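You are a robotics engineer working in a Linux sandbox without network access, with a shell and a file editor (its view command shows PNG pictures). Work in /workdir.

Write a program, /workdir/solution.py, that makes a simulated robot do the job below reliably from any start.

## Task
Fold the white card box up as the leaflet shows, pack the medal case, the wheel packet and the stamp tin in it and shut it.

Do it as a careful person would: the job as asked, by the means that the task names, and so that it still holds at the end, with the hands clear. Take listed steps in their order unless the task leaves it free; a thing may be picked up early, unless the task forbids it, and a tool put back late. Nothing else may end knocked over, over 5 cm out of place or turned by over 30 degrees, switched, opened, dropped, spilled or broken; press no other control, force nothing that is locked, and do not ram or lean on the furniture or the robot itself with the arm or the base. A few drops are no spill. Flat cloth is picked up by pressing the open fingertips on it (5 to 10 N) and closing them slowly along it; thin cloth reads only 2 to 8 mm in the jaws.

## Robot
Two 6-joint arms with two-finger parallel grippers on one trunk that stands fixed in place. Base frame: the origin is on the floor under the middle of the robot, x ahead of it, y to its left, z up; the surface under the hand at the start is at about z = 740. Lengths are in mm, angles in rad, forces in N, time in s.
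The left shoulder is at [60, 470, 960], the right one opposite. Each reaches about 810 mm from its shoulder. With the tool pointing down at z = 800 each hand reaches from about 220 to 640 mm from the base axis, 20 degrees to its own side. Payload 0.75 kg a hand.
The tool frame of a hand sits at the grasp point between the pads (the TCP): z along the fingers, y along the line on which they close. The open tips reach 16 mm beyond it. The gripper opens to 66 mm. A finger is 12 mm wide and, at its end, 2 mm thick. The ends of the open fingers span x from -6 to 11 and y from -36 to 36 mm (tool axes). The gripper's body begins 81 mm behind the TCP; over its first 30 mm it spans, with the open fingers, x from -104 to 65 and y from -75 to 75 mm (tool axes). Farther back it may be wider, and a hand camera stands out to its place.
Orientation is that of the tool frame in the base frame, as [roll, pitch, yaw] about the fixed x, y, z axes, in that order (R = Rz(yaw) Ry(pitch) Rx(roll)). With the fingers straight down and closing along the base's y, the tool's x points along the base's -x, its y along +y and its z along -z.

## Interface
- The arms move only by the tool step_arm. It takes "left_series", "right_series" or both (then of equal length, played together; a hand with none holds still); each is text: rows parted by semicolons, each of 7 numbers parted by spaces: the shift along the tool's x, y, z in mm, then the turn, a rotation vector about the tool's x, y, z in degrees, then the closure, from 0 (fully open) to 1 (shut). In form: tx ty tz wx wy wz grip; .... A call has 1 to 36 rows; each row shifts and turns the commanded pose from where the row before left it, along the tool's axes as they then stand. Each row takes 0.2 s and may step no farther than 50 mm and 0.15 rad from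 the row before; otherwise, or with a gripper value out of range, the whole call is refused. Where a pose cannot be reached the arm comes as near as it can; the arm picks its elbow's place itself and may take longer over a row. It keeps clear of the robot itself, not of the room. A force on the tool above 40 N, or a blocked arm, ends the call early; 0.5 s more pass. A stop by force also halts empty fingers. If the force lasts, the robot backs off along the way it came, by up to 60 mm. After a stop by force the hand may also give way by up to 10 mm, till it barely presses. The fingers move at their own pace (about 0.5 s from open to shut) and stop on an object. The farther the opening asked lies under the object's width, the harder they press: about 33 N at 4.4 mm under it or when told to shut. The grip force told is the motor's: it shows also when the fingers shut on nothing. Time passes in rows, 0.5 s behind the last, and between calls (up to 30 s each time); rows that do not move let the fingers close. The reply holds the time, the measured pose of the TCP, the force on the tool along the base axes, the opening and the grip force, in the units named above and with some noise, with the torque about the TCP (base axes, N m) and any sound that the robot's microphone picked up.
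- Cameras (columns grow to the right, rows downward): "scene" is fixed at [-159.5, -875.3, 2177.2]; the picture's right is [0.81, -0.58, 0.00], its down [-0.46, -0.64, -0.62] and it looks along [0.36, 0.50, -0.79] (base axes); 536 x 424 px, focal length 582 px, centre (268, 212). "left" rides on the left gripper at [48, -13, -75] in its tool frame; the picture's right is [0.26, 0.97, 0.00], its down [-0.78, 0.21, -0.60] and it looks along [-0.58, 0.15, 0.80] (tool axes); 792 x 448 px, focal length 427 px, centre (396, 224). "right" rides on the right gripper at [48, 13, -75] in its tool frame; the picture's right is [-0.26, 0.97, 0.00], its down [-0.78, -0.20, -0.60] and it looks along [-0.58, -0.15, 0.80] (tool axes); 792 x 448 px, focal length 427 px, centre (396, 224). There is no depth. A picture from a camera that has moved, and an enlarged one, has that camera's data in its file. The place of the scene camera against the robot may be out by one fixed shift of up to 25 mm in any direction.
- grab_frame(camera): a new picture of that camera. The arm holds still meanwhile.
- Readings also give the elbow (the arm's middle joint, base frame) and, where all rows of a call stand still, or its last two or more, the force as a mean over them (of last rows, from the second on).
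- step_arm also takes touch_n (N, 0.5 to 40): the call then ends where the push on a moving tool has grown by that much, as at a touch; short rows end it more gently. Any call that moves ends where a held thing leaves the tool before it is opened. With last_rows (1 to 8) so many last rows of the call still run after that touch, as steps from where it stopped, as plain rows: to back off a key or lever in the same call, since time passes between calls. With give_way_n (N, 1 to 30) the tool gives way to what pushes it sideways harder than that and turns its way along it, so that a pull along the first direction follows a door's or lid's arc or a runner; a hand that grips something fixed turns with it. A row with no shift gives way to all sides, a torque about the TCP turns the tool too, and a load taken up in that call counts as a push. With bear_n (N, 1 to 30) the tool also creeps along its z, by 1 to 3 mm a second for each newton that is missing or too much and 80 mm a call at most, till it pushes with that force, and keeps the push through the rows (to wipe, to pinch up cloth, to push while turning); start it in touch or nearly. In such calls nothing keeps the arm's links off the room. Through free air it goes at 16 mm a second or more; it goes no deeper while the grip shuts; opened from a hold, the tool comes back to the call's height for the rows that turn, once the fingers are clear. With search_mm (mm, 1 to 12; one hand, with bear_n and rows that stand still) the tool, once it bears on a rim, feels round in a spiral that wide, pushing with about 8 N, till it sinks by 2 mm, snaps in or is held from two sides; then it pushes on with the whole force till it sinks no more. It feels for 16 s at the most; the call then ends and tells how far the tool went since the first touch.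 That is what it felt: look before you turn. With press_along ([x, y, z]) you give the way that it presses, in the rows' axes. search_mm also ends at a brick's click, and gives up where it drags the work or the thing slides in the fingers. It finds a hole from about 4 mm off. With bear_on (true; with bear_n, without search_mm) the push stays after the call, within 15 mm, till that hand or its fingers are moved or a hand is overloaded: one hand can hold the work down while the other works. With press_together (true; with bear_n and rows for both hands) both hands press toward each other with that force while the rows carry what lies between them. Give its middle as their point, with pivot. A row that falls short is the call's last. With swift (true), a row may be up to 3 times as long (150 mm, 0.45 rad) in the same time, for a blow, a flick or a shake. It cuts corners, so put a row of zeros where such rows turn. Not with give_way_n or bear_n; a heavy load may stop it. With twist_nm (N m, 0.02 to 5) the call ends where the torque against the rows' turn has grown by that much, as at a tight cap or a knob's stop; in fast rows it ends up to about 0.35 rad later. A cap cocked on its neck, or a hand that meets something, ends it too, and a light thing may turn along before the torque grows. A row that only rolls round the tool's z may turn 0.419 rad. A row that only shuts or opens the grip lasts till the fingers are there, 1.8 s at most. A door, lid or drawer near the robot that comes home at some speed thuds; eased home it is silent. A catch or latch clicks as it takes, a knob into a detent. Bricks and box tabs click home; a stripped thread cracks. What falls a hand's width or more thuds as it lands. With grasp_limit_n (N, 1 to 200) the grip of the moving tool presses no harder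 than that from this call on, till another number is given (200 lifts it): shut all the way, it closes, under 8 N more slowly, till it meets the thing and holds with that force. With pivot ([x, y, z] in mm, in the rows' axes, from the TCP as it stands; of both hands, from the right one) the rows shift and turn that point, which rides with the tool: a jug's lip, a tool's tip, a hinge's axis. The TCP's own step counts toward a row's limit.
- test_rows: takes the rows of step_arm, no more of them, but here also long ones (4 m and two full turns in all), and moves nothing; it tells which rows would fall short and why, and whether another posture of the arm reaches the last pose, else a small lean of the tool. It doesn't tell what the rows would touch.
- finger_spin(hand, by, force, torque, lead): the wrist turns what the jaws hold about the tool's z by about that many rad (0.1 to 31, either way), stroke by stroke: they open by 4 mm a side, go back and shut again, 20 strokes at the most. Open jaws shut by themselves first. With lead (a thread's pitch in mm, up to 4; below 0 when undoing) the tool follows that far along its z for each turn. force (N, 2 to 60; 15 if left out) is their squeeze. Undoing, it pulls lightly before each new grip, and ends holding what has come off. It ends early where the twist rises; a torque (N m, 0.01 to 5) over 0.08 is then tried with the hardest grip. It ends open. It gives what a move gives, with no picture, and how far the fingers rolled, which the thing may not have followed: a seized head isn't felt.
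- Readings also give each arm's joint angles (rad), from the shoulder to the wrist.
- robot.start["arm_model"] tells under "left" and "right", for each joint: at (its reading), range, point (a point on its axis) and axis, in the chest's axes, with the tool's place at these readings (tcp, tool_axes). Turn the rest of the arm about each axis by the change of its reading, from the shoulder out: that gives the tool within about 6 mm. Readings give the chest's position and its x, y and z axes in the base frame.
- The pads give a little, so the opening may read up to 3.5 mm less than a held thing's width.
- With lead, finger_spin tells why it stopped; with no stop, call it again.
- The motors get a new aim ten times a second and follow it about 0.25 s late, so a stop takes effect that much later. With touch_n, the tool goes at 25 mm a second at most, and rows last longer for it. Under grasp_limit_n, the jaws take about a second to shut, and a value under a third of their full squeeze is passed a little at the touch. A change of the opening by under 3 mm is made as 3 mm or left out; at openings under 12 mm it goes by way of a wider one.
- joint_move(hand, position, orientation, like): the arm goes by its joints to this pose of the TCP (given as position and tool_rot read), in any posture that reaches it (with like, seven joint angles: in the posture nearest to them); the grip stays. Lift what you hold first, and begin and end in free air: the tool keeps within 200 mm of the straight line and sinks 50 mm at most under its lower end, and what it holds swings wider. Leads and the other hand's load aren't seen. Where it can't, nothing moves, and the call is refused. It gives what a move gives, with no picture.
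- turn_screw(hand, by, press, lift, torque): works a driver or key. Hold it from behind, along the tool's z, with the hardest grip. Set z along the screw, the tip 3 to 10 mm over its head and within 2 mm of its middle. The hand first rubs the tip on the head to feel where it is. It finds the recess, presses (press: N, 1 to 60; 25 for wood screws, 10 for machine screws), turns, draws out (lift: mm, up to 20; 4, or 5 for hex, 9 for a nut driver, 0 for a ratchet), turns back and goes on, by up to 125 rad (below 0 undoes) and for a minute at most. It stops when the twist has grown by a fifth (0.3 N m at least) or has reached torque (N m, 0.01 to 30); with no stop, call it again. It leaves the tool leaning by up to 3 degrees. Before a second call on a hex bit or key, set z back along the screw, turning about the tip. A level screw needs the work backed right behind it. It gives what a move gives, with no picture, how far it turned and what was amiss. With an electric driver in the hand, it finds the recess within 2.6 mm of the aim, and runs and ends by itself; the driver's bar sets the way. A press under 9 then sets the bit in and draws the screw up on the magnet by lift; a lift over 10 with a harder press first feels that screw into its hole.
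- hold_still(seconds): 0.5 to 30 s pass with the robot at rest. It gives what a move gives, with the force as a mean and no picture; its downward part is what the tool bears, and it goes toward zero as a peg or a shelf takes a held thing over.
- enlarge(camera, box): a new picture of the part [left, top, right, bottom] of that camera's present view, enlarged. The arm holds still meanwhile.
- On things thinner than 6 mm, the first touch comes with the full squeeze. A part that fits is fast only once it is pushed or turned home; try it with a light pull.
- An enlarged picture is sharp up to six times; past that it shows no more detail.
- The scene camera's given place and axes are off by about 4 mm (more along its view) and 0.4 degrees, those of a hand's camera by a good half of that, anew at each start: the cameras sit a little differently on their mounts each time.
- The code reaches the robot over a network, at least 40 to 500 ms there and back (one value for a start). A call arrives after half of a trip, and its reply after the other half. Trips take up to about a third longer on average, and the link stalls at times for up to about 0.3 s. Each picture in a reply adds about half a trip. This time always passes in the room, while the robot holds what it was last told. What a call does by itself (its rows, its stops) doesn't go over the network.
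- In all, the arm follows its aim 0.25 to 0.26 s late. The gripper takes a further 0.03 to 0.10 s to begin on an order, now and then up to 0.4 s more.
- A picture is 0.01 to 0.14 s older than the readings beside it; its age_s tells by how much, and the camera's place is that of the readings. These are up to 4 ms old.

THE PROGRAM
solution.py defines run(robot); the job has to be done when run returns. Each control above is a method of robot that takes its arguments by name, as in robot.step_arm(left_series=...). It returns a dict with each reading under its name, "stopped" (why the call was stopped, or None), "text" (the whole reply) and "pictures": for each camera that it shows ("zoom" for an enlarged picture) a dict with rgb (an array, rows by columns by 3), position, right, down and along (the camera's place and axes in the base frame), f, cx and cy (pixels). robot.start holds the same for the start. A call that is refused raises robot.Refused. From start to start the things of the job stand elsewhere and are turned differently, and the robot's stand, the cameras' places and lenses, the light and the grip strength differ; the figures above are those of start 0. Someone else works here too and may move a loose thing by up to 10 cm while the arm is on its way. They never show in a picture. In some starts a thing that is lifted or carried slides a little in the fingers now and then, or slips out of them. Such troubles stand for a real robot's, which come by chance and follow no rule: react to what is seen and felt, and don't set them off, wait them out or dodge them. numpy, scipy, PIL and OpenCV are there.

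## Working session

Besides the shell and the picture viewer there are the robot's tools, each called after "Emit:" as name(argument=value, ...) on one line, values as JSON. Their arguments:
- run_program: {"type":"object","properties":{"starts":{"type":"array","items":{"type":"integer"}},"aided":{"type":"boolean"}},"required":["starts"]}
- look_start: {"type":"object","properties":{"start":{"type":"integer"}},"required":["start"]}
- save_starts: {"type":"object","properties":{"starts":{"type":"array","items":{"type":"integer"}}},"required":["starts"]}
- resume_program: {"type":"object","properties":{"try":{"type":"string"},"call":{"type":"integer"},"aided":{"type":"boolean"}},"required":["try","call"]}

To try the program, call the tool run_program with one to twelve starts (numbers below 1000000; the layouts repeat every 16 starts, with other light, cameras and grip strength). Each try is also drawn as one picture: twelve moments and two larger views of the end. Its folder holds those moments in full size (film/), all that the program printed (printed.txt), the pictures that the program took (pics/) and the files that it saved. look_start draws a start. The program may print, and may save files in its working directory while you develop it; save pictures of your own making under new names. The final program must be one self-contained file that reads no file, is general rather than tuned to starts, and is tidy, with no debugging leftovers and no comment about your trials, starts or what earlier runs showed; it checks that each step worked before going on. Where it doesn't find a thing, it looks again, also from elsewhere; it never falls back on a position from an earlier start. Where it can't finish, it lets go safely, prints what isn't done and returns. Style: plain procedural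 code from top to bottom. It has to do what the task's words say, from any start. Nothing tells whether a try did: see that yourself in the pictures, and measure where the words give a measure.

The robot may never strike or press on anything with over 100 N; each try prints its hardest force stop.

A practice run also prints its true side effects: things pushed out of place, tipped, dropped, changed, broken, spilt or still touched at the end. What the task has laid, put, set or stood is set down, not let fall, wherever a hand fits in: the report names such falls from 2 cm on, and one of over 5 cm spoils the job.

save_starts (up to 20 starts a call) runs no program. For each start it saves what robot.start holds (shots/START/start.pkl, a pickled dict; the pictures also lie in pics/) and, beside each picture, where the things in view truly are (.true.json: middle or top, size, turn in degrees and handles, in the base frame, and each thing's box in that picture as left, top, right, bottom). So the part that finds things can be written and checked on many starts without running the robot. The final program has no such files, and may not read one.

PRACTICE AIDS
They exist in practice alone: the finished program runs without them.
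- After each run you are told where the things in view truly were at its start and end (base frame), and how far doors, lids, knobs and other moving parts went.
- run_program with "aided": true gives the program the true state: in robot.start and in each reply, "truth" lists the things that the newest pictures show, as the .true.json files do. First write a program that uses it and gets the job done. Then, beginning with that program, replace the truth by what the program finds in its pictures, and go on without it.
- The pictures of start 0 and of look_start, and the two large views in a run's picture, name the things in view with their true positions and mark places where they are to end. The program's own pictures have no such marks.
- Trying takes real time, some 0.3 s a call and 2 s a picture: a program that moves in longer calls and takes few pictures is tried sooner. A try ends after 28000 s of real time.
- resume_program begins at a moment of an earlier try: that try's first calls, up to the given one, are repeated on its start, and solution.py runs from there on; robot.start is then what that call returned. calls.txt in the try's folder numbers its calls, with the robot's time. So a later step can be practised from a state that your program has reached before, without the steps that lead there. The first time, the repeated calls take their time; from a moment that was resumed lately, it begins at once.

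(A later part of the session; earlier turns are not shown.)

View /workdir/start0/pics/000_scene.png

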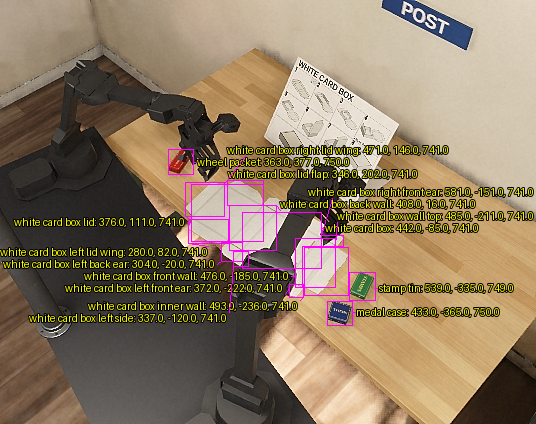

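View /workdir/runs/073_start0/film.png

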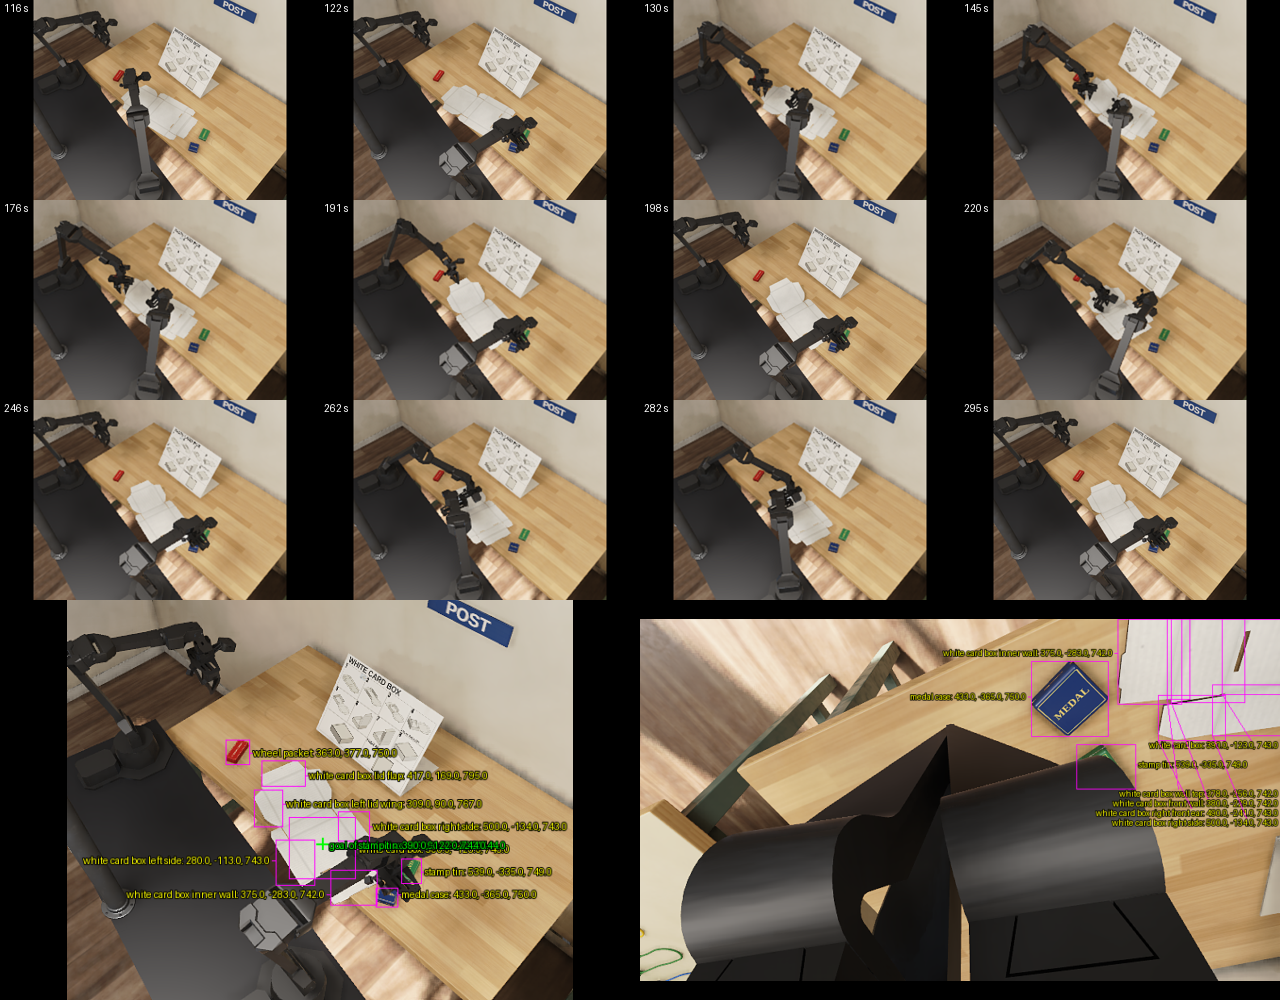

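```bash
cd /workdir/runs; for r in 05[1-9]* 06[0-3]* 072*; do echo "== $r"; grep -v "^left [0-9]\|^right [0-9]\|^scene\|^saved\|^blank" $r/printed.txt | cut -c1-260 | tail -14; done
```

```text
== 051_start15
[-0.8 -0.4 -1.3]
  box [410. -85.] 1 back ear+=-11 back ear-=-10 front=89 front ear+=90 front ear-=90 inner=92 side+=90 side-=89 top=88
back ear+ cost 21.3 left (97, 123) [ 0.24 -0.42 -0.87] [-35. -35.   0.] [ 0.    0.42 -0.91] 1.0
   46:40/90 103:104/90 160:167/90 rest 87/90 (array([408., -80.]), 1.0)
  box [410. -85.] 1 back ear+=87 back ear-=-10 front=89 front ear+=90 front ear-=90 inner=91 side+=90 side-=89 top=88
back ear- cost 15.4 left (-97, 123) [-0.34 -0.59 -0.73] [  0. -35.   0.] [ 0.    0.42 -0.91] 1.3
   47:46/89 103:103/89 160:162/89 rest 85/89 (array([408., -80.]), 1.0)
  box [410. -85.] 1 back ear+=87 back ear-=85 front=89 front ear+=90 front ear-=90 inner=90 side+=90 side-=89 top=89
wing+ cost 13.5 left -220 [-0.07 -0.71 -0.7 ] [-45. 200.   0.] [ 0.56  0.32 -0.77] 1.1
  dn [ 3.9 -2.1  0.8] in [-2.8  1.   1.2] 6/0 rest 6 (array([408., -80.]), 1.0)
   25:9 [ 1.6 -0.1 -1.6] 50:8 [-3.2 -2.8  1.5] 75:8 [-6.6 -4.7 -1.2] 100:8 [-6.  -2.9 -2.3] 125:8 [-4.6 -0.5 -4.7] 150:8 [ 2.3  2.  -1.2] 175:8 [5.4 4.1 1.5] rest 8 (array([408., -80.]), 1.0)
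  box [410. -85.] 1 back ear+=87 back ear-=85 front=89 front ear+=90 front ear-=90 inner=90 side+=90 side-=89 top=89 wing+=8
== 052_start15
wing+ cost 13.5 left -220 [-0.07 -0.71 -0.7 ] [-45. 200.   0.] [ 0.56  0.32 -0.77]
N 13 dn [ 5.6 -0.1  0.9] in [-2.4  2.1  1. ]  un [-2.7  2.1  1. ] [15 -2 -5]
   4 3/0 [-2.9  2.   3.6] [24 -4 -7]
   8 8/0 [-3.3  2.2  7. ] [18 -2 -7]
   12 10/0 [-3.4  2.3  8.7] [20 -3 -8]
   16 14/0 [-3.8  2.4 11.1] [25 -4 -9]
   24 23/0 [-5.6  2.4 17.3] [24 -3 -7]
   32 6/0 [-45.1 -23.5  12.8] [ 6 -3 -7]
   40 6/0 [-47.8 -21.2  11.5] [13 -6 -7]
rest 6 (array([408., -80.]), 1.0)
== 053_start15
wing+ cost 13.5 left -220 [-0.07 -0.71 -0.7 ] [-45. 200.   0.] [ 0.56  0.32 -0.77] 0.9
  dn [ 3.  -1.5  0.7] in [-2.6  1.3  1.3] 6/0 [-17.9  -6.   -1.6] rest 2 in [-2.8  0.7  1.2] 3 32 [1.  0.8 0.5] (array([409., -79.]), 2.0)
   60:48 [4.  0.8 2.1] 83:74 [3.3 0.9 5.8] 106:102 [-0.3  2.6  0.2] 129:127 [ 0.2  1.7 -0.3] 152:152 [-0.4  0.8 -0.6] 175:172 [ 0.2 -0.8  1.3] rest 93 (array([409., -79.]), 2.0)
  box [410. -84.] 1 back ear+=87 back ear-=85 front=89 front ear+=90 front ear-=90 inner=90 side+=90 side-=89 top=89 wing+=93
wing- cost 11.2 right 200 [ 0.08  0.59 -0.8 ] [ 15. 240.   0.] [-0.37 -0.21 -0.91] 1.9
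  dn [-0.1  0.1 -0.9] in [ 3.1 -1.8 -1.1] 6/-0 [  1.4  -3.3 -15.3] rest 0 in [ 5.5 -2.9 -1. ] 0 10 [ -4.   -2.6 -13.9] (array([416., -79.]), 3.0)
   60:0 [13.2 -3.7 -1.9] 83:0 [10.3 -3.   3.8] 106:0 [ 9.9 -4.8 -0.6] 129:0 [ 1.4 -4.  -5.4] 152:0 [-7.1 -1.4 -7.9] 175:0 [-10.9   2.   -3.7] rest 0 (array([416., -79.]), 3.0)
  box [417. -84.] 2 back ear+=87 back ear-=85 front=89 front ear+=90 front ear-=90 inner=90 side+=90 side-=89 top=89 wing+=93
flap cost 21.4 left 40 [ 0.   -0.1  -0.99] [-30. 205.   0.] [ 0.56  0.32 -0.77] 0.5
  dn [-3.1  2.6  0.5] in [-1.9 -1.5  0.5] 25/0 [ 0.7 -3.1 -1.5] rest 1 in [ 1.8 -3.6  0.7] 2 24 [ 1.9  2.7 -4.3] (array([414., -80.]), 2.0)
   60:34 [ 1.9  8.8 -5.2] 83:80 [ 4.2 -1.5  3. ] 106:106 [ 1.1 -4.1  3.1] 129:129 [-1.6 -3.8  0.9] 152:155 [-2.4 -3.9 -1.3] 175:172 [-2.6 -1.5  1.5] rest 92 (array([413., -81.]), 1.0)
  box [414. -86.] 1 back ear+=87 back ear-=85 flap=92 front=89 front ear+=90 front ear-=90 inner=90 side+=90 side-=89 top=89 wing+=93
== 054_start15
== 055_start15
wing- cost 11.7 right 200 [ 0.08  0.59 -0.8 ] [ 15. 220.   0.] [-0.   -0.64 -0.77] 2.1
  dn [-0.3  1.  -1.2] in [ 2.4 -0.5 -0.9] 0/0 [ 75.1 -31.8   4.6] rise0 0 [ 75.1 -31.8   4.6] rest 0 in [ 3.4 -2.3 -0.7] 0 0 [12.7 -5.3 -1.3] rise0 0 [ 30.2 -12.4   2.3] (array([416., -80.]), 2.0)
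   60:0 [13.7 -3.8  4. ] 83:0 [ 9.7 -4.2 -1. ] 107:0 [ 8.3 -5.9 -3.4] 130:0 [-0.5 -4.4 -6.6] 154:0 [-9.7  0.5 -8.3] 178:0 [-11.5   3.9  -2.4] rest 0 (array([416., -80.]), 2.0)
  box [417. -85.] 1 back ear+=87 back ear-=85 flap=90 front=89 front ear+=90 front ear-=90 inner=90 side+=90 side-=89 top=89 wing+=93
== 056_start15
120.68572678277185 [ 15. 220.   0.]
30 -5 dn [ 1.1 -0.3  0.8] N6 [-4.9 -1.3  1.1] 0 N10 [ 0.3 -1.   0.8] 0 N14 [ 0.4 -1.3  0.8] 0 un [ 0.5 -1.1  0.7] 0 h4 [ 1.  -1.   0.3] 5 h8 [19.4  7.5  5.3] 1 h12 [20.6  7.3  4.6] 1 rest 1 (array([416., -80.]), 2.0)
  !t=1192 left hand out of reach, approached as far as the arm can: row 2 (row 2: the arm would meet the other arm; short by 5.0 mm and 0.0 rad)
  !stop t=1193 stopped in row 1 (left hand): the arm was blocked (hand on the other arm); the commanded pose is now the measured one [('r', array([-1, -2,  4])), ('l', array([ 1, -2,  3]))]
  !stop t=1194 stopped in row 3 (left hand): the arm was blocked (hand on the other arm); the commanded pose is now the measured one [('r', array([-1, -1,  2])), ('l', array([ 2, -2, -1]))]
  !t=1196 left hand out of reach, approached as far as the arm can: row 2 (row 2: the arm would meet the other arm; short by 7.0 mm and 0.0 rad)
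  !t=1196 left hand out of reach, approached as far as the arm can: row 1 (row 1: the arm would meet the other arm; short by 11.0 mm and 0.017 rad)
0 -5 dn [-2.2  2.   0.4] N6 [-12.2   1.8   0.4] 1 N10 [ 0. -0. -0.] 1 N14 [ 0.  0. -0.] 1 un [-2.9 -1.   3.8] 1 h4 [-2.6 -1.3  0. ] 1 h8 [-2.7 -1.2 -3.8] 1 h12 [-2.7 -1.1 -7.8] 1 rest 1 (array([418., -83.]), 1.0)
  !t=1212 left hand out of reach, approached as far as the arm can: row 3 (row 3: the arm would meet the robot's body; short by 7.0 mm and 0.0 rad)
30 5 dn [-15.4   5.2   8.7] N6 [-5.8 11.3  9.5] 1 N10 [ 4.5 13.5 11.1] 1 N14 [10.8 18.2 10.2] 1 un [ 2.6 11.6 11.4] 1 h4 [ 4.9  9.3 15.5] 1 h8 [ 5.   9.4 16.1] 1 h12 [ 3.5  9.2 15.2] 1 rest 1 (array([418., -82.]), 2.0)
  !t=1239 left hand out of reach, approached as far as the arm can: row 6 (row 6: the arm would meet the robot's body; short by 4.0 mm and 0.017 rad)
0 8 dn [-15.8   5.2   7.3] N6 [-5.1  6.9  8.8] 1 N10 [2.1 9.8 9.2] 1 N14 [10.  12.4 10. ] 1 un [2.1 7.2 9.8] 1 h4 [ 4.8  2.5 15.3] 1 h8 [ 5.   2.3 16.3] 1 h12 [ 4.9  2.4 16.3] 1 rest 1 (array([418., -82.]), 1.0)
== 057_start15
wing- [3, 2, 8, 20] 1 [ 35. 220.   0.]
38 6 N6 in [ 2.7 -0.2 -1. ] 0(-3) 3(-3) 6(-3) 0(5) slip rest 0
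38 -6 N6 in [-1.8  5.5  5.4] 0(4) -0(2) -0(-0) -0(-2) -0(-3) -0(-4) -0(-2) rest 0
38 -18 N6 in [-1.9  7.3 11.6] 0(10) -0(8) -0(6) -0(4) -0(2) -0(2) slip rest 0
38 20 N6 in [10.1 -1.3 -0.1] 0(-2) slip rest 0
  box [448. -89.] 7 back ear+=87 back ear-=85 flap=90 front=89 front ear+=90 front ear-=90 inner=90 side+=90 side-=92 top=89 wing+=93
== 058_start15
wing- [3, 3, 2, 12] 1 [ 35. 220.   0.]
38 6 N9 in [ 3.   0.  -0.7] 0.6(-0.3) 1.0(-0.3) 5.0(-0.2) wait 5.3(-0.1) 8.9(-0.3) 11.1(-0.0) 0.0(19.1) slip rest 0
38 6 N14 in [ 3.3 -0.7 -0.9] 0.4(0.1) 2.5(0.2) 3.9(-0.1) wait 3.9(-0.1) 5.1(-0.1) 7.3(0.0) 9.5(0.0) 12.2(0.1) rest 0
30 3 N9 in [ 4.1 -0.3  0.1] 0.3(-0.1) 5.3(-0.1) 8.3(-0.1) wait 8.3(-0.1) 0.5(17.1) slip rest 0
38 14 N9 in [ 4.6 -0.1 -0.5] 0.3(0.0) 7.6(0.2) 8.5(0.4) wait 8.5(0.5) 0.4(14.3) slip rest 0
  box [420. -86.] 1 back ear+=87 back ear-=85 flap=90 front=89 front ear+=90 front ear-=90 inner=90 side+=90 side-=89 top=89 wing+=93
99.01894937195227 left
85 93 F 0.9 | 100 93 F 1.2 | 115 105 F 1.8 | 130 116 F 2.2 | 145 130 F 2.7 | 160 138 F 4.0 | 145 127 F 1.6 | 130 114 F 1.0 | 115 110 F -0.4 | 100 96 F -0.3 | 85 93 F -0.2 | 
== 059_start0
side- 14 left [ 0.09 -0.45 -0.89]
N7 in [ 2.5 -1.4 -0.5] 1 6 11 14 0 slip rest 0 (array([443., -83.]), 18.0)
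N13 in [ 4.6 -0.2 -0.3] 0 6 10 12 0 slip rest 0 (array([443., -82.]), 17.0)
  !stop t=177 stopped in row 3 (left hand): the arm was blocked (hand on something outside); the commanded pose is now the measured one [('r', array([1, 0, 1])), ('l', array([ 0, -5,  1]))]
N18 in [-0.  0.  0.] 1 slip rest 1 (array([474., -75.]), 13.0)
== 059_start1
  File "solution.py", line 1113, in run
    with contextlib.redirect_stdout(io.StringIO()): calibrate()
                                                    ~~~~~~~~~^^
  File "solution.py", line 547, in calibrate
    goal = options[int(np.argmax(spread) if taken else np.argmin(spread))]
                                                       ~~~~~~~~~^^^^^^^^
    return _wrapfunc(a, 'argmin', axis=axis, out=out, **kwds)
    return _wrapit(obj, method, *args, **kwds)
    result = getattr(arr, method)(*args, **kwds)
ValueError: attempt to get argmin of an empty sequence
== 059_start3
side- 9 left [ 0.07 -0.71 -0.7 ]
N7 in [ 1.5 -0.2  0.7] 2 4 8 -0 slip rest -0 (array([ 440., -100.]), -5.0)
N13 in [ 2.4 -0.2  0.6] 0 5 7 10 15 21 4 slip rest 4 (array([442., -99.]), -6.0)
  !stop t=171 stopped in row 3 (left hand): the arm was blocked (hand on something outside); the commanded pose is now the measured one [('r', array([-2, -2,  1])), ('l', array([ 2, -2,  0]))]
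N18 in [ 0. -0.  0.] 4 slip rest 4 (array([ 496., -101.]), -8.0)
== 059_start5
side+ 4 left [-0.1  -0.31 -0.95]
N7 in [-0.8  1.1  0.6] 3 6 10 -0 slip rest -0 (array([413., 124.]), 34.0)
N13 in [-1.4  1.3  0.4] 2 5 8 12 16 2 slip rest 2 (array([411., 124.]), 36.0)
  !stop t=182 stopped in row 3 (left hand): the arm was blocked (hand on something outside); the commanded pose is now the measured one [('l', array([1, 0, 0]))]
N18 in [-3.1  0.8  1. ] 4 3 slip rest 3 (array([348.,  89.]), 25.0)
== 059_start9
side+ 5 right [-0.09 -0.45 -0.89]
N7 in [-2.6  1.5 -0.9] 1 6 11 0 slip rest 0 (array([392.,  58.]), -157.0)
N13 in [-3.1  1.6 -0.8] 0 3 10 16 20 27 7 slip rest 7 (array([392.,  58.]), -157.0)
21 60:35 80:80 100:100 120:118 140:136 rest 71
== 060_start9
6.264284232410976 right
wait 0: 142.3 143.6 rest 79.6 79.6
wait 0: 144.1 145.4 rest 83.4 83.4
wait 0: 144.5 145.7 rest 85.1 85.1
wait 30: 143.5 144.7 rest 86.0 86.0
wait 120: 144.6 145.2 rest 87.0 87.0
wait 0: 143.5 144.3 rest 87.0 87.0
== 061_start15
7/26/49 [-1.3 -0.2 -1.7] 1.8/30N
23/41/16 [-2.2  3.1 -7.3] 1.8/30N
34/57/-2 [ 13.5  21.5 -16.7] 2.2/30N
15/28/26
  box [423. -72.] 2 back=15 back ear+=87 back ear-=85 flap=26 front=89 front ear+=90 front ear-=90 inner=90 lid=28 side+=90 side-=89 top=89 wing+=93
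  plan left 0.8 1
  hold 0.5 [ 0. 40.  0.]
0.0/24N
30 0/15/28/26 [ 0.3 -0.2 -0.8] 0.0/23N
60 0/15/28/26 [-0.9 -0.7 -2. ] 0.0/24N
90 0/15/28/26 [-1.4  0.5 -0.8] 0.0/23N
120 0/15/28/26 [-1.2 -1.4 -0.7] 0.0/24N
150 0/15/28/26 [-1.3 -1.6 -1.6] 0.0/23N
  box [423. -72.] 2 back=15 back ear+=87 back ear-=85 flap=26 front=89 front ear+=90 front ear-=90 inner=90 lid=28 side+=90 side-=89 top=89 wing+=93
== 062_start15
  plan left 1.4 -1
  hold 0.5 [ 0. 40.  0.]
1.8/30N
15 13/16/28/26 [ 0.1 -1.4  0.8] 1.8/30N Tz 0.27
30 28/15/28/26 [-0.2 -0.9  0.1] 1.8/30N Tz 0.18
45 42/16/28/22 [-0.7 -0.8  0.3] 1.8/30N Tz 0.16
60 57/18/25/10 [-0.7 -1.4  2. ] 1.8/30N Tz 0.19
90 88/16/28/-6 [-1.1 -1.5  0.9] 1.8/30N Tz 0.09
120 114/16/25/-28 [-3.   1.4 -1.2] 2.0/30N Tz 0.48
150 130/18/16/-29 [-10.    0.3  -4.1] 4.4/30N Tz 1.04
78/14/20/-3 (array([428., -70.]), 5.0)
  box [429. -75.] 5 back=14 back ear+=87 back ear-=85 flap=-3 front=89 front ear+=90 front ear-=90 inner=90 lid=20 side+=90 side-=89 top=89 wing+=93 wing-=78
== 063_start15
  plan left 12.5 1
(13.7, 9.3, 62) ?/24/63 93/78 90/89 [15.3 15.5  3.7] (array([437., -79.]), 4.0)
(30, 35, 60) ?/56/63 93/78 90/89 [9.6 8.5 4.2] (array([437., -81.]), 5.0)
(55, 40, 50) 30/61/63 93/78 90/89 [ 3.9  6.6 -2.5] (array([437., -81.]), 5.0)
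(80, 40, 45) ?/80/63 93/77 90/89 [15.1 12.4  5.4] (array([442., -82.]), 2.0)
(88, 45, 45) 7/41/75 93/75 90/89 [ 2.8  5.2 -0.1] (array([ 438., -281.]), 3.0)
(88, 55, 45) 6/40/76 93/75 90/89 [ 3.8  5.4 -2. ] (array([ 441., -312.]), 3.0)
(86, 65, 42) 8/38/69 93/75 90/89 [ 3.8  5.  -1.9] (array([ 442., -331.]), 3.0)
(78, 82, 40) 8/38/63 93/75 90/89 [ 3.8  4.4 -1.3] (array([ 442., -340.]), 3.0)
(78, 92, 38) 8/32/63 93/75 90/89 [ 5.2  3.8 -1.6] (array([ 443., -357.]), 2.0)
(80, 100, 38) 8/31/63 93/75 90/89 [ 4.3  2.6 -1.7] (array([ 443., -358.]), 2.0)
(90, 90, 38) 9/32/63 93/75 90/89 [ 5.6  4.7 -3.1] (array([ 443., -359.]), 2.0)
10/38/63
  box [ 444. -364.] 2 back=10 back ear+=87 back ear-=84 flap=63 front=89 front ear+=90 front ear-=90 inner=88 lid=38 side+=90 side-=89 top=91 wing+=93 wing-=75
== 072_start0
  File "<frozen runpy>", line 203, in _run_module_as_main
  File "<frozen runpy>", line 88, in _run_code
  File "solution.py", line 1216, in run
    state['folds'].setdefault('lid',25); wedge(name,50,B,F,[(x*s,y) for x in(-50,-10) for y in(152,165)]); cheat()
                                         ~~~~~^^^^^^^^^^^^^^^^^^^^^^^^^^^^^^^^^^^^^^^^^^^^^^^^^^^^^^^^^^^
  File "solution.py", line 1206, in wedge
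    go(F,pose(T,0,0,12,80)); move(F,pose(T,0,0,12)); trim(F); o='  '
         ~~~~^^^^^^^^^^^^^
  File "solution.py", line 1198, in pose
    p,r,i=outside(name,a,48,y*-s); p=c0+Qb@(p-c0); tip=p+10*T[:,2]+(7+out)*s*X+up*UP
                                                            ~^^^^^
TypeError: 'NoneType' object is not subscriptable
```

```bash
cd /workdir/dev; python3 - <<'E'
import re
s=open('b_model.py').read()
s=s.replace("""            frames[name] = np.eye(3), vec(0, 0, CARD / 2)
""","""            R, c = rot_x(-np.radians(folds.get('tilt', 0.0))), vec(*PANELS['lid'][1], 0)
            frames[name] = R, c - R @ c + CARD / 2 * UP
""")
open('b_model.py','w').write(s)
E
cat x_lib.py > x1.py; cat >> x1.py <<'E'
def ear_roll(F,s,top=105):
    sg='+' if s>0 else '-'; ear,side='front ear'+sg,'side'+sg
    def P(r,b,e,a,op=0,back=0): return pinch({'tilt':b,'lid':b,ear:e,side:a},ear,(116*s,-118),Y,r,op,back=back)
    r,_=best(F,(1,-1),lambda r:[({},P(r,13,10,0,60,50)),({},P(r,13,10,0,60))]+[({},P(r,22,0,a)) for a in(0,35,70,top)],NAMES)
    go(F,P(r,22,10,0,60,70)); move(F,P(r,13,10,0,60,50)); trim(F); move(F,P(r,13,10,0,60)); snap(220); move(F,P(r,13,10,0)); o=opn(F)
    for a in(0,15,30,60,top):
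        move(F,*[P(r,22,0,c) for c in np.linspace(max(0,a-30),a,3)[1:]],step=5); o+=' %d:%s %s'%(a,ff(side,ear,'lid'),err(F))
    snap(220); still(12); move(F,*[P(r,b,0,a) for b,a in((22,90),(20,75),(17,60))],step=5); move(F,P(r,17,0,60,30)); move(F,P(r,17,0,60,30,70)); print(o,'rest',ff(side,ear,'lid'))
def run(robot):
    load(robot); B,F='left','right'; carry(vec(410,0,0),B); cheat(); save('a')
    press(B,[(0,190)],None); print(ff('lid','back'))
    ear_roll(F,1); ear_roll(F,-1); save('b'); unpress(B); cheat(); save('c')
E
./mk.sh x1.py 073 b; python3 dry.py v
```

```text
dry ok 109.7
  plan left 1.1 -1
  carry 0.0/0N
  box [410.   0.] 0 lid=31 wing-=1
saved a 16.200000000000003
  hold 13.6 [  0. 190.   0.]
?/?
  plan right 1.5 -1
0.0/0N 0:?/?/? [-0.9  1.2 14.6] 15:?/?/? [-0.4  0.7 13.3] 30:?/?/? [-0.3  0.8 13.6] 60:?/?/? [-0.2  0.9 13.8] 105:?/?/? [-0.5  0.7 12.8] rest ?/?/?
  plan right 3.5 1
0.0/0N 0:?/?/? [-3.  -0.8  5.4] 15:?/?/? [0.3 1.6 8.1] 30:?/?/? [0.3 1.5 8.2] 60:?/?/? [1.3 0.7 8.5] 105:?/?/? [-1.2 -0.2 -0.6] rest ?/?/?
saved b 101.30000000000001
  box [410.   0.] 0 lid=31 wing-=1
saved c 109.7
resume 073_start0 ['77', '197.7', 's', 'step_arm'] 197.7
```

Emit:
resume_program(try="073_start0", call=77, aided=true)

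```text
start 0: the program ran to its end; ended at 314 s after 44 calls; force stops 0; side effects: none; picture: runs/074_start0/film.png
truly, at the start (base frame, mm): white card box middle [442.0, -85.0, 741.0], turned 19.0 degrees; medal case middle [433.0, -365.0, 750.0], turned 126.0 degrees; wheel packet middle [363.0, 377.0, 750.0], turned -149.0 degrees; stamp tin middle [539.0, -335.0, 749.0], turned -153.0 degrees; white card box left front ear middle [372.0, -222.0, 741.0], turned to -0.0 degrees (shut 90.0, open 0.0); white card box inner wall middle [493.0, -236.0, 741.0], turned to 0.0 degrees (shut 90.0, open 0.0); white card box wall top middle [485.0, -211.0, 741.0], turned to -0.0 degrees (shut 90.0, open 0.0); white card box left lid wing middle [280.0, 82.0, 741.0], turned to 0.0 degrees (shut 90.0, open 0.0); white card box front wall middle [476.0, -185.0, 741.0], turned to -0.0 degrees (shut 90.0, open 0.0); white card box left back ear middle [304.0, -20.0, 741.0], turned to 0.0 degrees (shut 90.0, open 0.0); white card box lid middle [376.0, 111.0, 741.0], turned to 0.0 degrees (shut 90.0, open 0.0); white card box back wall middle [408.0, 16.0, 741.0], turned to -0.0 degrees (shut 90.0, open 0.0); white card box left side middle [337.0, -120.0, 741.0], turned to 0.0 degrees (shut 90.0, open 0.0); white card box lid flap middle [346.0, 202.0, 741.0], turned to 0.0 degrees (shut 90.0, open 0.0); white card box right front ear middle [581.0, -151.0, 741.0], turned to -0.0 degrees (shut 90.0, open 0.0); white card box right lid wing middle [471.0, 146.0, 741.0], turned to 0.0 degrees (shut 90.0, open 0.0)
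truly, at the end (base frame, mm): white card box middle [406.0, -1.0, 744.0], turned -1.0 degrees; medal case middle [433.0, -365.0, 750.0], turned 126.0 degrees; white card box inside top [406.0, 1.0, 745.0], turned -1.0 degrees; wheel packet middle [363.0, 377.0, 750.0], turned -149.0 degrees; stamp tin middle [539.0, -335.0, 749.0], turned -153.0 degrees; white card box lid flap middle [410.0, 292.0, 798.0], turned to 0.1 degrees (shut 90.0, open 0.0); white card box left lid wing middle [308.0, 205.0, 768.0], turned to 1.3 degrees (shut 90.0, open 0.0); white card box lid middle [409.0, 201.0, 766.0], turned to 21.1 degrees (shut 90.0, open 0.0); white card box right lid wing middle [509.0, 203.0, 767.0], turned to 0.1 degrees (shut 90.0, open 0.0); white card box inner wall middle [403.0, -161.0, 743.0], turned to -1.0 degrees (shut 90.0, open 0.0); white card box wall top middle [404.0, -134.0, 744.0], turned to -0.9 degrees (shut 90.0, open 0.0); white card box left front ear middle [305.0, -107.0, 765.0], turned to -0.0 degrees (shut 90.0, open 0.0); white card box left back ear middle [309.0, 106.0, 764.0], turned to 0.7 degrees (shut 90.0, open 0.0); white card box front wall middle [404.0, -107.0, 744.0], turned to -0.6 degrees (shut 90.0, open 0.0); white card box back wall middle [407.0, 105.0, 742.0], turned to -1.9 degrees (shut 90.0, open 0.0)
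truly, parts that move: white card box left front ear turns from 90 (shut) to 0 (open) degrees: -0 at the start, -0 to 11 on the way, -0 at the end; white card box inner wall turns from 90 (shut) to 0 (open) degrees: 0 at the start, -1.1 to 0 on the way, -1 at the end; white card box wall top turns from 90 (shut) to 0 (open) degrees: -0 at the start, -1.5 to -0 on the way, -0.9 at the end; white card box left lid wing turns from 90 (shut) to 0 (open) degrees: 0 at the start, 0 to 1.3 on the way, 1.3 at the end; white card box front wall turns from 90 (shut) to 0 (open) degrees: -0 at the start, -4.2 to -0 on the way, -0.6 at the end; white card box left back ear turns from 90 (shut) to 0 (open) degrees: 0 at the start, 0 to 0.7 on the way, 0.7 at the end; white card box lid turns from 90 (shut) to 0 (open) degrees: 0 at the start, 0 to 65.5 on the way, 21.1 at the end; white card box back wall turns from 90 (shut) to 0 (open) degrees: -0 at the start, -2.6 to 0.2 on the way, -1.9 at the end
  plan left 1.1 -1
  carry 1.7/33N
  (side-~1)  (side-~1)  box [406.  -1.] -1 lid=31 wing-=1
saved a 214.8
  hold 13.0 [  0. 190.   0.]
17/-2
  plan right 1.6 -1
1.7/33N 0:-0/-0/24 [1.1 1.2 1.2] 15:13/0/23 [ 1.3  0.2 -1.3] 30:27/0/23 [ 1.8 -0.1 -1.2] 60:57/-0/23 [ 1.4  0.1 -0.6] 105:102/-1/22 [ 0.9  0.7 -0.1] rest ?/-0/17
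  plan right 3.6 1
1.7/33N 0:0/0/23 [ 0.9  0.2 -1.7] 15:13/0/23 [ 0.4  0.5 -1.5] 30:27/0/23 [-0.2  0.4 -1.7] 60:?/0/23 [-1.3  0.7 -1. ] 105:?/1/22 [-2.2  0.4 -1.3] rest ?/-0/16
saved b 304.6
  (side-~74)  (side-~67)  box [406.  -1.] -1 back=-2 inner=-1 lid=21 side+=102 side-=27 wing-=1
saved c 313.4
```

```bash
cd /workdir/dev; cp x1.py old/x_earroll_074.py; python3 sheet.py 074 zoom 2 600
```

```text
4 (1200, 948)
```

View /workdir/pics/s.png

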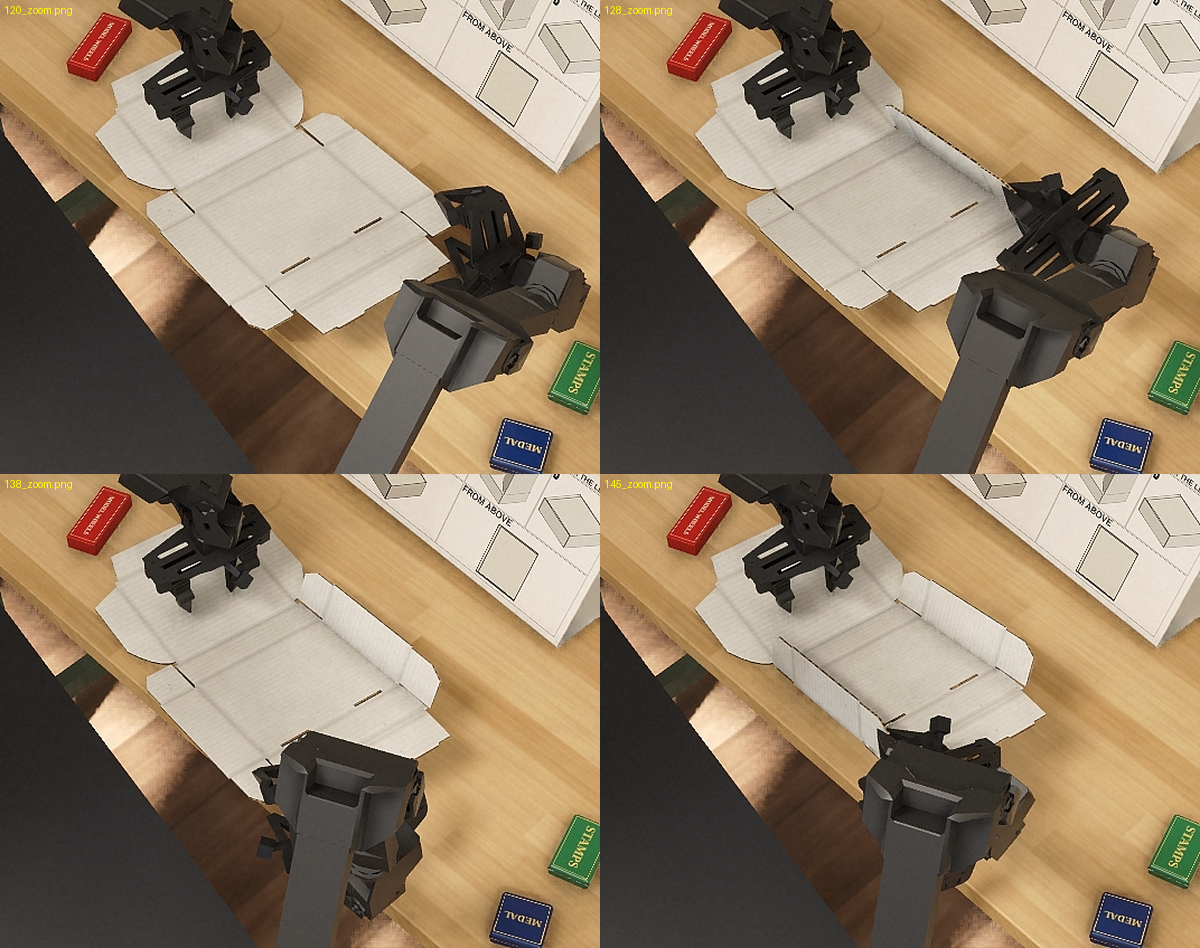

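```bash
cd /workdir/dev; for r in 037 048 049 050 071; do echo == $r; cat ../runs/$r*/printed.txt | cut -c1-220 | tail -22; done; cat old/x_close_071.py | tail -42
```

```text
== 037
7.715021859978247 [ 0. 60.  0.] [-0.   -0.64 -0.77]
  dn [-2.8 -1.  -0.9] op 29.8 in [-1.6  0.5 -0.7] un [-1.2  0.3 -0.7] 10:2/1/1 25:5/6/5 40:8/8/7 55:11/13/12 70:9/29/14 85:11/52/13 rest -0/13/-2 (array([414.,  -5.]), 17.0)
   40:2/31/3 [ 4.2 -1.3  0.4] 65:3/46/8 [ 4.7 -3.6  0.9] 90:11/60/11 [ 3.4 -3.   2.3] 115:7/91/11 [ 3.7 -3.8  0.7] 140:3/121/10 [ 3.8 -4.4 -0.7] 165:-0/148/10 [ 3.6 -4.6 -0.2] rest 1/72/1 80/76/84/86 (array([414.,  -5.])
saved a 631.1
== 048
saved a 730.2
dn [ 0.7 -0.3 -1.3] in [-0.1 -0.5 -0.6] 2/72/1 25/72/1
    27/72/1 85/81/84/86 [  2.5 -11.7  -1.4] [0.  1.7 2.5]
    27/72/1 85/81/84/86 [  5.3 -17.4  -5. ] [2.3 5.8 0.9]
    68/72/1 85/81/86/86 [ 5.6  1.8 14.5] [3.2 9.8 1.3]
    83/71/1 84/81/88/96 [ 4.3  8.1 14.7] [ 2.8  8.2 -3.8]
    87/69/1 84/81/94/101 [ 4.6  5.2 13.1] [ 1.5  5.7 -6.6]
    92/67/1 84/82/116/108 [ 5.3  4.  14.8] [ 0.7  4.3 -7.5]
    93/67/1 84/82/123/110 [ 6.   0.3 17. ] [ 0.5  3.8 -7.9]
saved c 752.7
    101/66/0 73/73/148/146 63.2/0N [ 5.5  6.8 20.9] [ 1.4  4.5 -7.7]
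    103/65/0 71/71/149/149 55.6/0N [ 5.2 10.1 23.1] [  1.7   4.2 -11.8]
    106/64/0 67/67/151/150 50.4/0N [ 5.2 11.3 21.9] [  1.7   3.6 -11.9]
    107/64/0 66/65/151/150 45.8/0N [ 4.7 11.9 22.2] [  1.6   3.1 -11.9]
    109/64/0 63/63/152/151 41.2/0N [ 5.1 13.5 22.7] [  2.    3.1 -11.8]
    111/64/0 60/59/152/152 37.0/0N [ 4.9 16.2 23.2] [  2.    2.9 -11.8]
    114/63/0 56/55/155/154 32.8/0N [ 4.6 19.6 23.3] [  1.9   2.5 -11.8]
saved d 763.3
124/63/0 42/42/158/157 [ 4.2 16.8 17.5] 12.8/0N [-3 -1 24]
125/63/0 38/38/153/153 [ 0.7 26.4 22.4] 12.8/0N
127/72/-1 [ 2.3 23.  21.5] 0.0/23N
saved e 770.8
== 049
32/72/1 85/81/84/86 [-0.6  0.8 -0.8]
saved b 750.3
    35/72/1 85/81/84/86 [ 3.3 -3.8 -1.2] [0.  0.1 0.2]
    40/72/1 85/81/84/86 [ 2.2 -2.8 -5.1] [-1.1  0.5  1.4]
    56/72/1 85/81/84/86 [ 0.3 -1.4 -2.1] [-3.   0.2  4.1]
    63/72/1 84/81/85/86 [ 0.2 -3.3 -2.6] [-3.3  0.7  4.9]
    74/72/1 84/81/87/86 [-0.2 -2.3 -1.1] [-3.1  1.8  5.4]
    88/68/1 84/81/96/102 [1.1 0.4 4.6] [-2.5  2.9  5.1]
    91/66/1 84/82/100/106 [ 1.9 -1.3  4.8] [-2.   3.7  3.1]
saved c 760.2
    91/66/1 84/82/100/106 66.0/0N [ 0.9 -1.8  1.6] [-1.2  4.6  1.1]
    91/66/1 84/82/100/106 54.8/1N [-0.2 -1.8 -0.6] [-0.6  5.3  0.2]
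    91/68/10 85/83/100/107 52.4/1N [ 2.1 -1.6  1.6] [-0.1  5.8  0. ]
    91/80/7 88/87/100/108 48.8/2N [ 2.4 -1.4  2.9] [-0.2  6.  -0.5]
    91/88/11 90/92/100/108 43.6/3N [ 2.6 -1.5  3.9] [-0.1  6.4 -1.6]
    91/87/15 90/92/100/107 41.2/12N [3.4 0.5 9.4] [ 0.2  7.  -3.2]
    91/72/44 90/92/101/104 37.2/15N [3.6 1.4 9.8] [ 1.5  8.  -7.3]
saved d 771.2
90/98/58 91/91/90/90 [ 5.4 -7.4 -1.2] 18.8/27N [ -8 -14  15]
90/98/58 91/91/90/90 [5.1 0.9 4.5] 19.2/28N
90/98/58 [5.1 0.7 4.6] 19.0/27N
saved e 778.5
== 050
start 90/98/58 91/91/90/90 [  8.5 -75.1  22.5] 19.0/28N [-7 -7  9] 0
open 90/98/51 91/91/90/90 [  4.9 -72.9  21.5] 25.6/3N [0 0 2] 0
back 90/98/58 91/91/90/90 [  2.9 -75.3  17.4] 28.8/2N [-12  -9   6] 0
shut 91/70/102 91/90/92/92 [  4.1 -79.7  18.1] 17.2/23N [ 4  3 12] 0
-8 90/72/108 91/90/90/90 [  4.5 -81.2  17.8] 9.6/20N [13  8  1] 0
-2 90/72/108 91/90/90/90 [  4.4 -80.5  17.4] 8.4/29N [12  6  0] 0
4 90/72/108 91/90/90/90 [  4.4 -80.4  17.3] 8.6/30N [11  5  1] 0
10 90/71/108 91/90/90/90 [  4.6 -79.5  16.9] 10.6/30N [13  5  2] 0
  !t=793 heard: click, click
open 89/83/96 90/89/90/90 [  3.9 -75.5  19.6] 27.6/0N [-12  -7   3] 0
back 89/83/96 90/89/90/90 [  2.  -80.2  13.1] 30.6/0N [-12 -10   3] 0
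shut 90/84/97 90/89/90/90 [  3.  -82.7  13.5] 12.8/30N [-10  -7   4] 0
-8 90/84/97 90/89/90/90 [  3.  -81.1  13.1] 9.4/30N [14  8 -1] 0
-2 90/84/97 90/89/90/90 [  3.3 -81.   12.9] 8.4/30N [15  8 -3] 0
4 90/84/97 90/89/90/90 [  3.1 -80.7  12.9] 8.6/30N [13  7 -2] 0
10 89/82/97 90/89/90/90 [  3.1 -79.5  12.7] 10.6/30N [14  6 -4] 0
saved e 803.5
== 071
rest 39/14/62 93/90 ?/89 [0.9 1.5 1.1] [433. -76. 741.] 5.0 0
saved c 1689.2
b70 67/21/62 93/90 90/89 [-0.7  1.2 -1.7] [ 1.1 -1.4 -0.8] [433. -71. 741.] 5.0 0
b90 ?/33/62 ?/90 90/89 [-3.3 -0.4 -5.2] [-0.9  3.4 -1.2] [432. -67. 741.] 5.0 0
l60 ?/66/62 ?/90 ?/89 [-3.   2.3 -7.2] [-0.8  3.4 -1.2] [432. -67. 741.] 5.0 0
saved d 1699.5
free 90/74/62 ?/90 ?/89 [-1.1  1.8 -5.9] [ 2.3 -0.8 -1. ] [433. -68. 741.] 5.0 0
flap ?/72/109 ?/90 ?/89 [-4.  -2.1 -4. ] [-3.3  4.3 -2. ] [432. -71. 741.] 5.0 0
l81 90/78/110 93/90 90/89 [-3.1 -1.9  1.3] [-1.8  2.2 -3. ] [433. -72. 741.] 5.0 0
saved e 1709.8
off 87/91/88 93/90 90/89 [-3.6  0.3 -7.2] [ 0.2  0.5 -0.3] [433. -72. 741.] 5.0 0
l92 91/92/88 93/90 90/90 [-3.5 -0.3 -1.3] [ 0.2  0.5 -0.2] [433. -71. 741.] 5.0 0
saved f 1715.3
open 88/95/85 93/90 90/90 [ 0.3  1.8 -1.1] [ 0.2  0.5 -0.2] [433. -71. 741.] 5.0 0
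wait 88/95/85 93/90 90/90 [433. -71. 741.] 5.0 0
    move(h,drop(o,6,size[1]+6)); move(h,drop(o,110,size[1]+6),grasp_limit_n=200); play({h:swing_path(h,park_joints(h))})
def corner_pinch(t,r,op=0,back=0):
    T=axes(lean(t,X),r*Y); return at(vec(-55,-78,26)-back*T[:,2],T,op)
def lid_tip(b,l,d,t,op,r,off=0,f=0):
    """upper finger tip on the lid's outer face"""
    Q,o=panel_frames({'back':b,'lid':l})['lid']; T=axes(lean(t,-Y),r*Y); up=-r*T[:,1]
    return at(o+Q@vec(0,129.7+d,-2.5-off)-op/2*up-3.5*T[:,0],T,op,f*Q[:,2])
def back_tip(b,t,r,f=0,rad=38,dn=0):
    p,_,i=outside('back',b,rad,0); T=axes(lean(t,-Y),r*Y); up=-r*T[:,1]
    return at(p+33*up-3.5*T[:,0],T,66,f*i-dn*UP)
A=('back','lid','flap'); WW=('wing+','wing-'); LID=['back','lid','flap','wing+','wing-']
def peek(tag,*h):
    r=state['robot'].grab_frame(camera='scene'); state['reply']['truth']=r['truth']; b=truth()[0]
    print(tag,ff(*A),ff(*WW),ff('side+','side-'),*[err(x) for x in h],*((np.round(b['centre']),b['yaw'],b['tilt']) if b else ()))
def corner_pinch(t,r,op=0,back=0):
    T=axes(lean(t,X),r*Y); return at(vec(-25,-78,28+back)-3*T[:,0],T,op)
def front_tip(y,z,t,r,f=0,dn=0):
    T=axes(lean(t,Y),r*Y); return at(vec(0,y-2,z)-3.5*T[:,0],T,0,f*Y-dn*UP)

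def back_tip(b,t,r,f=0,rad=36,dn=0,op=66):
    p,_,i=outside('back',b,rad,0); T=axes(lean(t,-Y),r*Y); up=-r*T[:,1]
    return at(p+op/2*up-3.5*T[:,0],T,op,f*i-dn*UP)
def wing_pinch(b,l,r,op=0,back=0,t=48):
    Q,o=panel_frames({'back':b,'lid':l})['lid']; T=Q@axes(lean(t,-Y),r*X)
    return at(o+Q@vec(-81.9,222,20)-back*T[:,2]-3*T[:,0],T,op)
def closing(b,l,f=0,dn=0,off=0):
    Q,o=panel_frames({'back':b,'lid':l})['lid']; p=o+Q@vec(0,129.7+52,-2.5-off)
    t=min(62,np.degrees(np.arccos(np.clip((83.5-p[1])/66,0,1)))); T=axes(lean(t,-Y),Y)
    return at(p+33*T[:,1]-3.5*T[:,0],T,66,-f*Y-dn*UP)
def run(robot):
    load(robot); B,F='left','right'; r=1; o=state['cp']
    still(25); move(B,back_tip(90,60,r,op=0),back_tip(70,60,r,op=0),back_tip(40,60,r,op=0),step=4); p=back_tip(40,62,r,op=0); move(B,(p[0]+vec(0,45,20),*p[1:])); move(B,closing(42,14,off=10)); peek('rest',B); trim(B)
    move(F,corner_pinch(*o,36)); move(F,corner_pinch(*o,36,60)); go(F,front_tip(-130,90,45,1)); move(F,front_tip(-92,42,45,1)); trim(F); move(F,front_tip(-83,42,45,1)); save('c')
    move(B,closing(50,14),closing(70,18,1,1),step=4); peek('b70',B,F)
    both(4,**{B:[closing(90,28,3,2)],F:[front_tip(-83,42,45,1,3,1)]}); peek('b90',B,F)
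    move(B,closing(90,45,3,3),closing(90,60,2,3),step=3); peek('l60',B,F); save('d')
    both(3,**{B:[closing(90,60,0,3)],F:[front_tip(-88,42,45,1),front_tip(-108,56,32,1)]}); move(B,closing(90,69,0,3),step=3); peek('free',B,F)
    both(3,**{B:[closing(90,69,4,3)],F:[front_tip(-70,56,30,1,4)]}); peek('flap',B,F); snap(110,(0,0,40))
    move(B,closing(90,81,4,6),step=3); peek('l81',B,F); snap(110,(0,0,40)); save('e')
    both(3,**{B:[closing(90,81,0,6)],F:[front_tip(-80,62,30,1),front_tip(-95,70,35,1)]}); peek('off',B,F)
    move(B,closing(90,92,0,10),step=3); peek('l92',B,F); snap(110,(0,0,40)); save('f')
    move(B,closing(90,60),step=3); peek('open',B,F); still(20); peek('wait'); snap(110,(0,0,40))
```

```bash
cd /workdir/dev; cat ortho.py; python3 ortho.py; cat ../tools_truth.py; python3 ../tools_truth.py | cut -c1-200
```

```text
from L import *
def ortho(p,z,S=0.36):
    Yy,Xx=np.meshgrid(np.arange(650,-650,-1/S),np.arange(900,100,-1/S))
    R=np.column_stack([p['right'],p['down'],p['along']])
    uv=project((np.array(p['position']),R,p['f'],p['cx'],p['cy']),np.stack([Xx,Yy,0*Xx+z],-1))
    im=sample(p['rgb'],uv).copy()
    for x in range(200,900,100):
        v=int((900-x)*S); im[v,::4]=(0,255,255); cv2.putText(im,str(x),(0,v),0,.35,(0,255,255))
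    for y in range(-600,700,200): im[::4,int((650-y)*S)]=(0,255,255)
    return im
import sys
if __name__=='__main__':
  ims=[ortho(pickle.load(open(f'/workdir/shots/{s}/start.pkl','rb'))['pictures']['scene'],742) for s in range(16)]
  for s,i in enumerate(ims): cv2.putText(i,str(s),(30,20),0,.7,(255,0,0),2)
  cv2.imwrite('/workdir/pics/a.png',np.vstack([np.hstack(ims[i:i+4]) for i in range(0,16,4)])[...,::-1])
import json,pickle,numpy as np,sys
for s in range(16):
    T={}
    for c in ['scene','left','right']:
        for t in json.load(open(f'shots/{s}/pics/000_{c}.true.json'))['things']: T[t['name']]=t
    d=pickle.load(open(f'shots/{s}/start.pkl','rb'))
    print(s, 'L',d['left_position'],'R',d['right_position'],'sh',d['arm_model']['left']['point'][1],d['chest position'], 'cam',d['pictures']['scene']['position'], d['pictures']['scene']['f'],d['pictures']['left']['f'])
    for n,t in T.items():
        if 'size' in t: print('    ',n,t.get('centre',t.get('top')),t['size'],t['yaw'],t.get('foot_top_z'))
    if 'white card box' in T:
        b=T['white card box'];a=np.radians(b['yaw']);R=np.array([[np.cos(a),np.sin(a)],[-np.sin(a),np.cos(a)]])
        if len(sys.argv)>1:
          for n,t in sorted(T.items()):
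            if 'pivot' in t: print('        ',n,'c',np.round(R@(np.array(t['centre'][:2])-b['centre'][:2])),'piv',np.round(R@(np.array(t['pivot'][:2])-b['centre'][:2])),t['pivot'][2],'ax',np.round(R@t['axis'][:2],1),t['now'],t['shut_open'],[np.round(R@(np.array(h[:2])-b['centre'][:2])) for h in t.get('handles',[])])Traceback (most recent call last):
  File "/workdir/dev/../tools_truth.py", line 5, in <module>
    for t in json.load(open(f'shots/{s}/pics/000_{c}.true.json'))['things']: T[t['name']]=t
                       ~~~~^^^^^^^^^^^^^^^^^^^^^^^^^^^^^^^^^^^^^
FileNotFoundError: [Errno 2] No such file or directory: 'shots/0/pics/000_scene.true.json'
```

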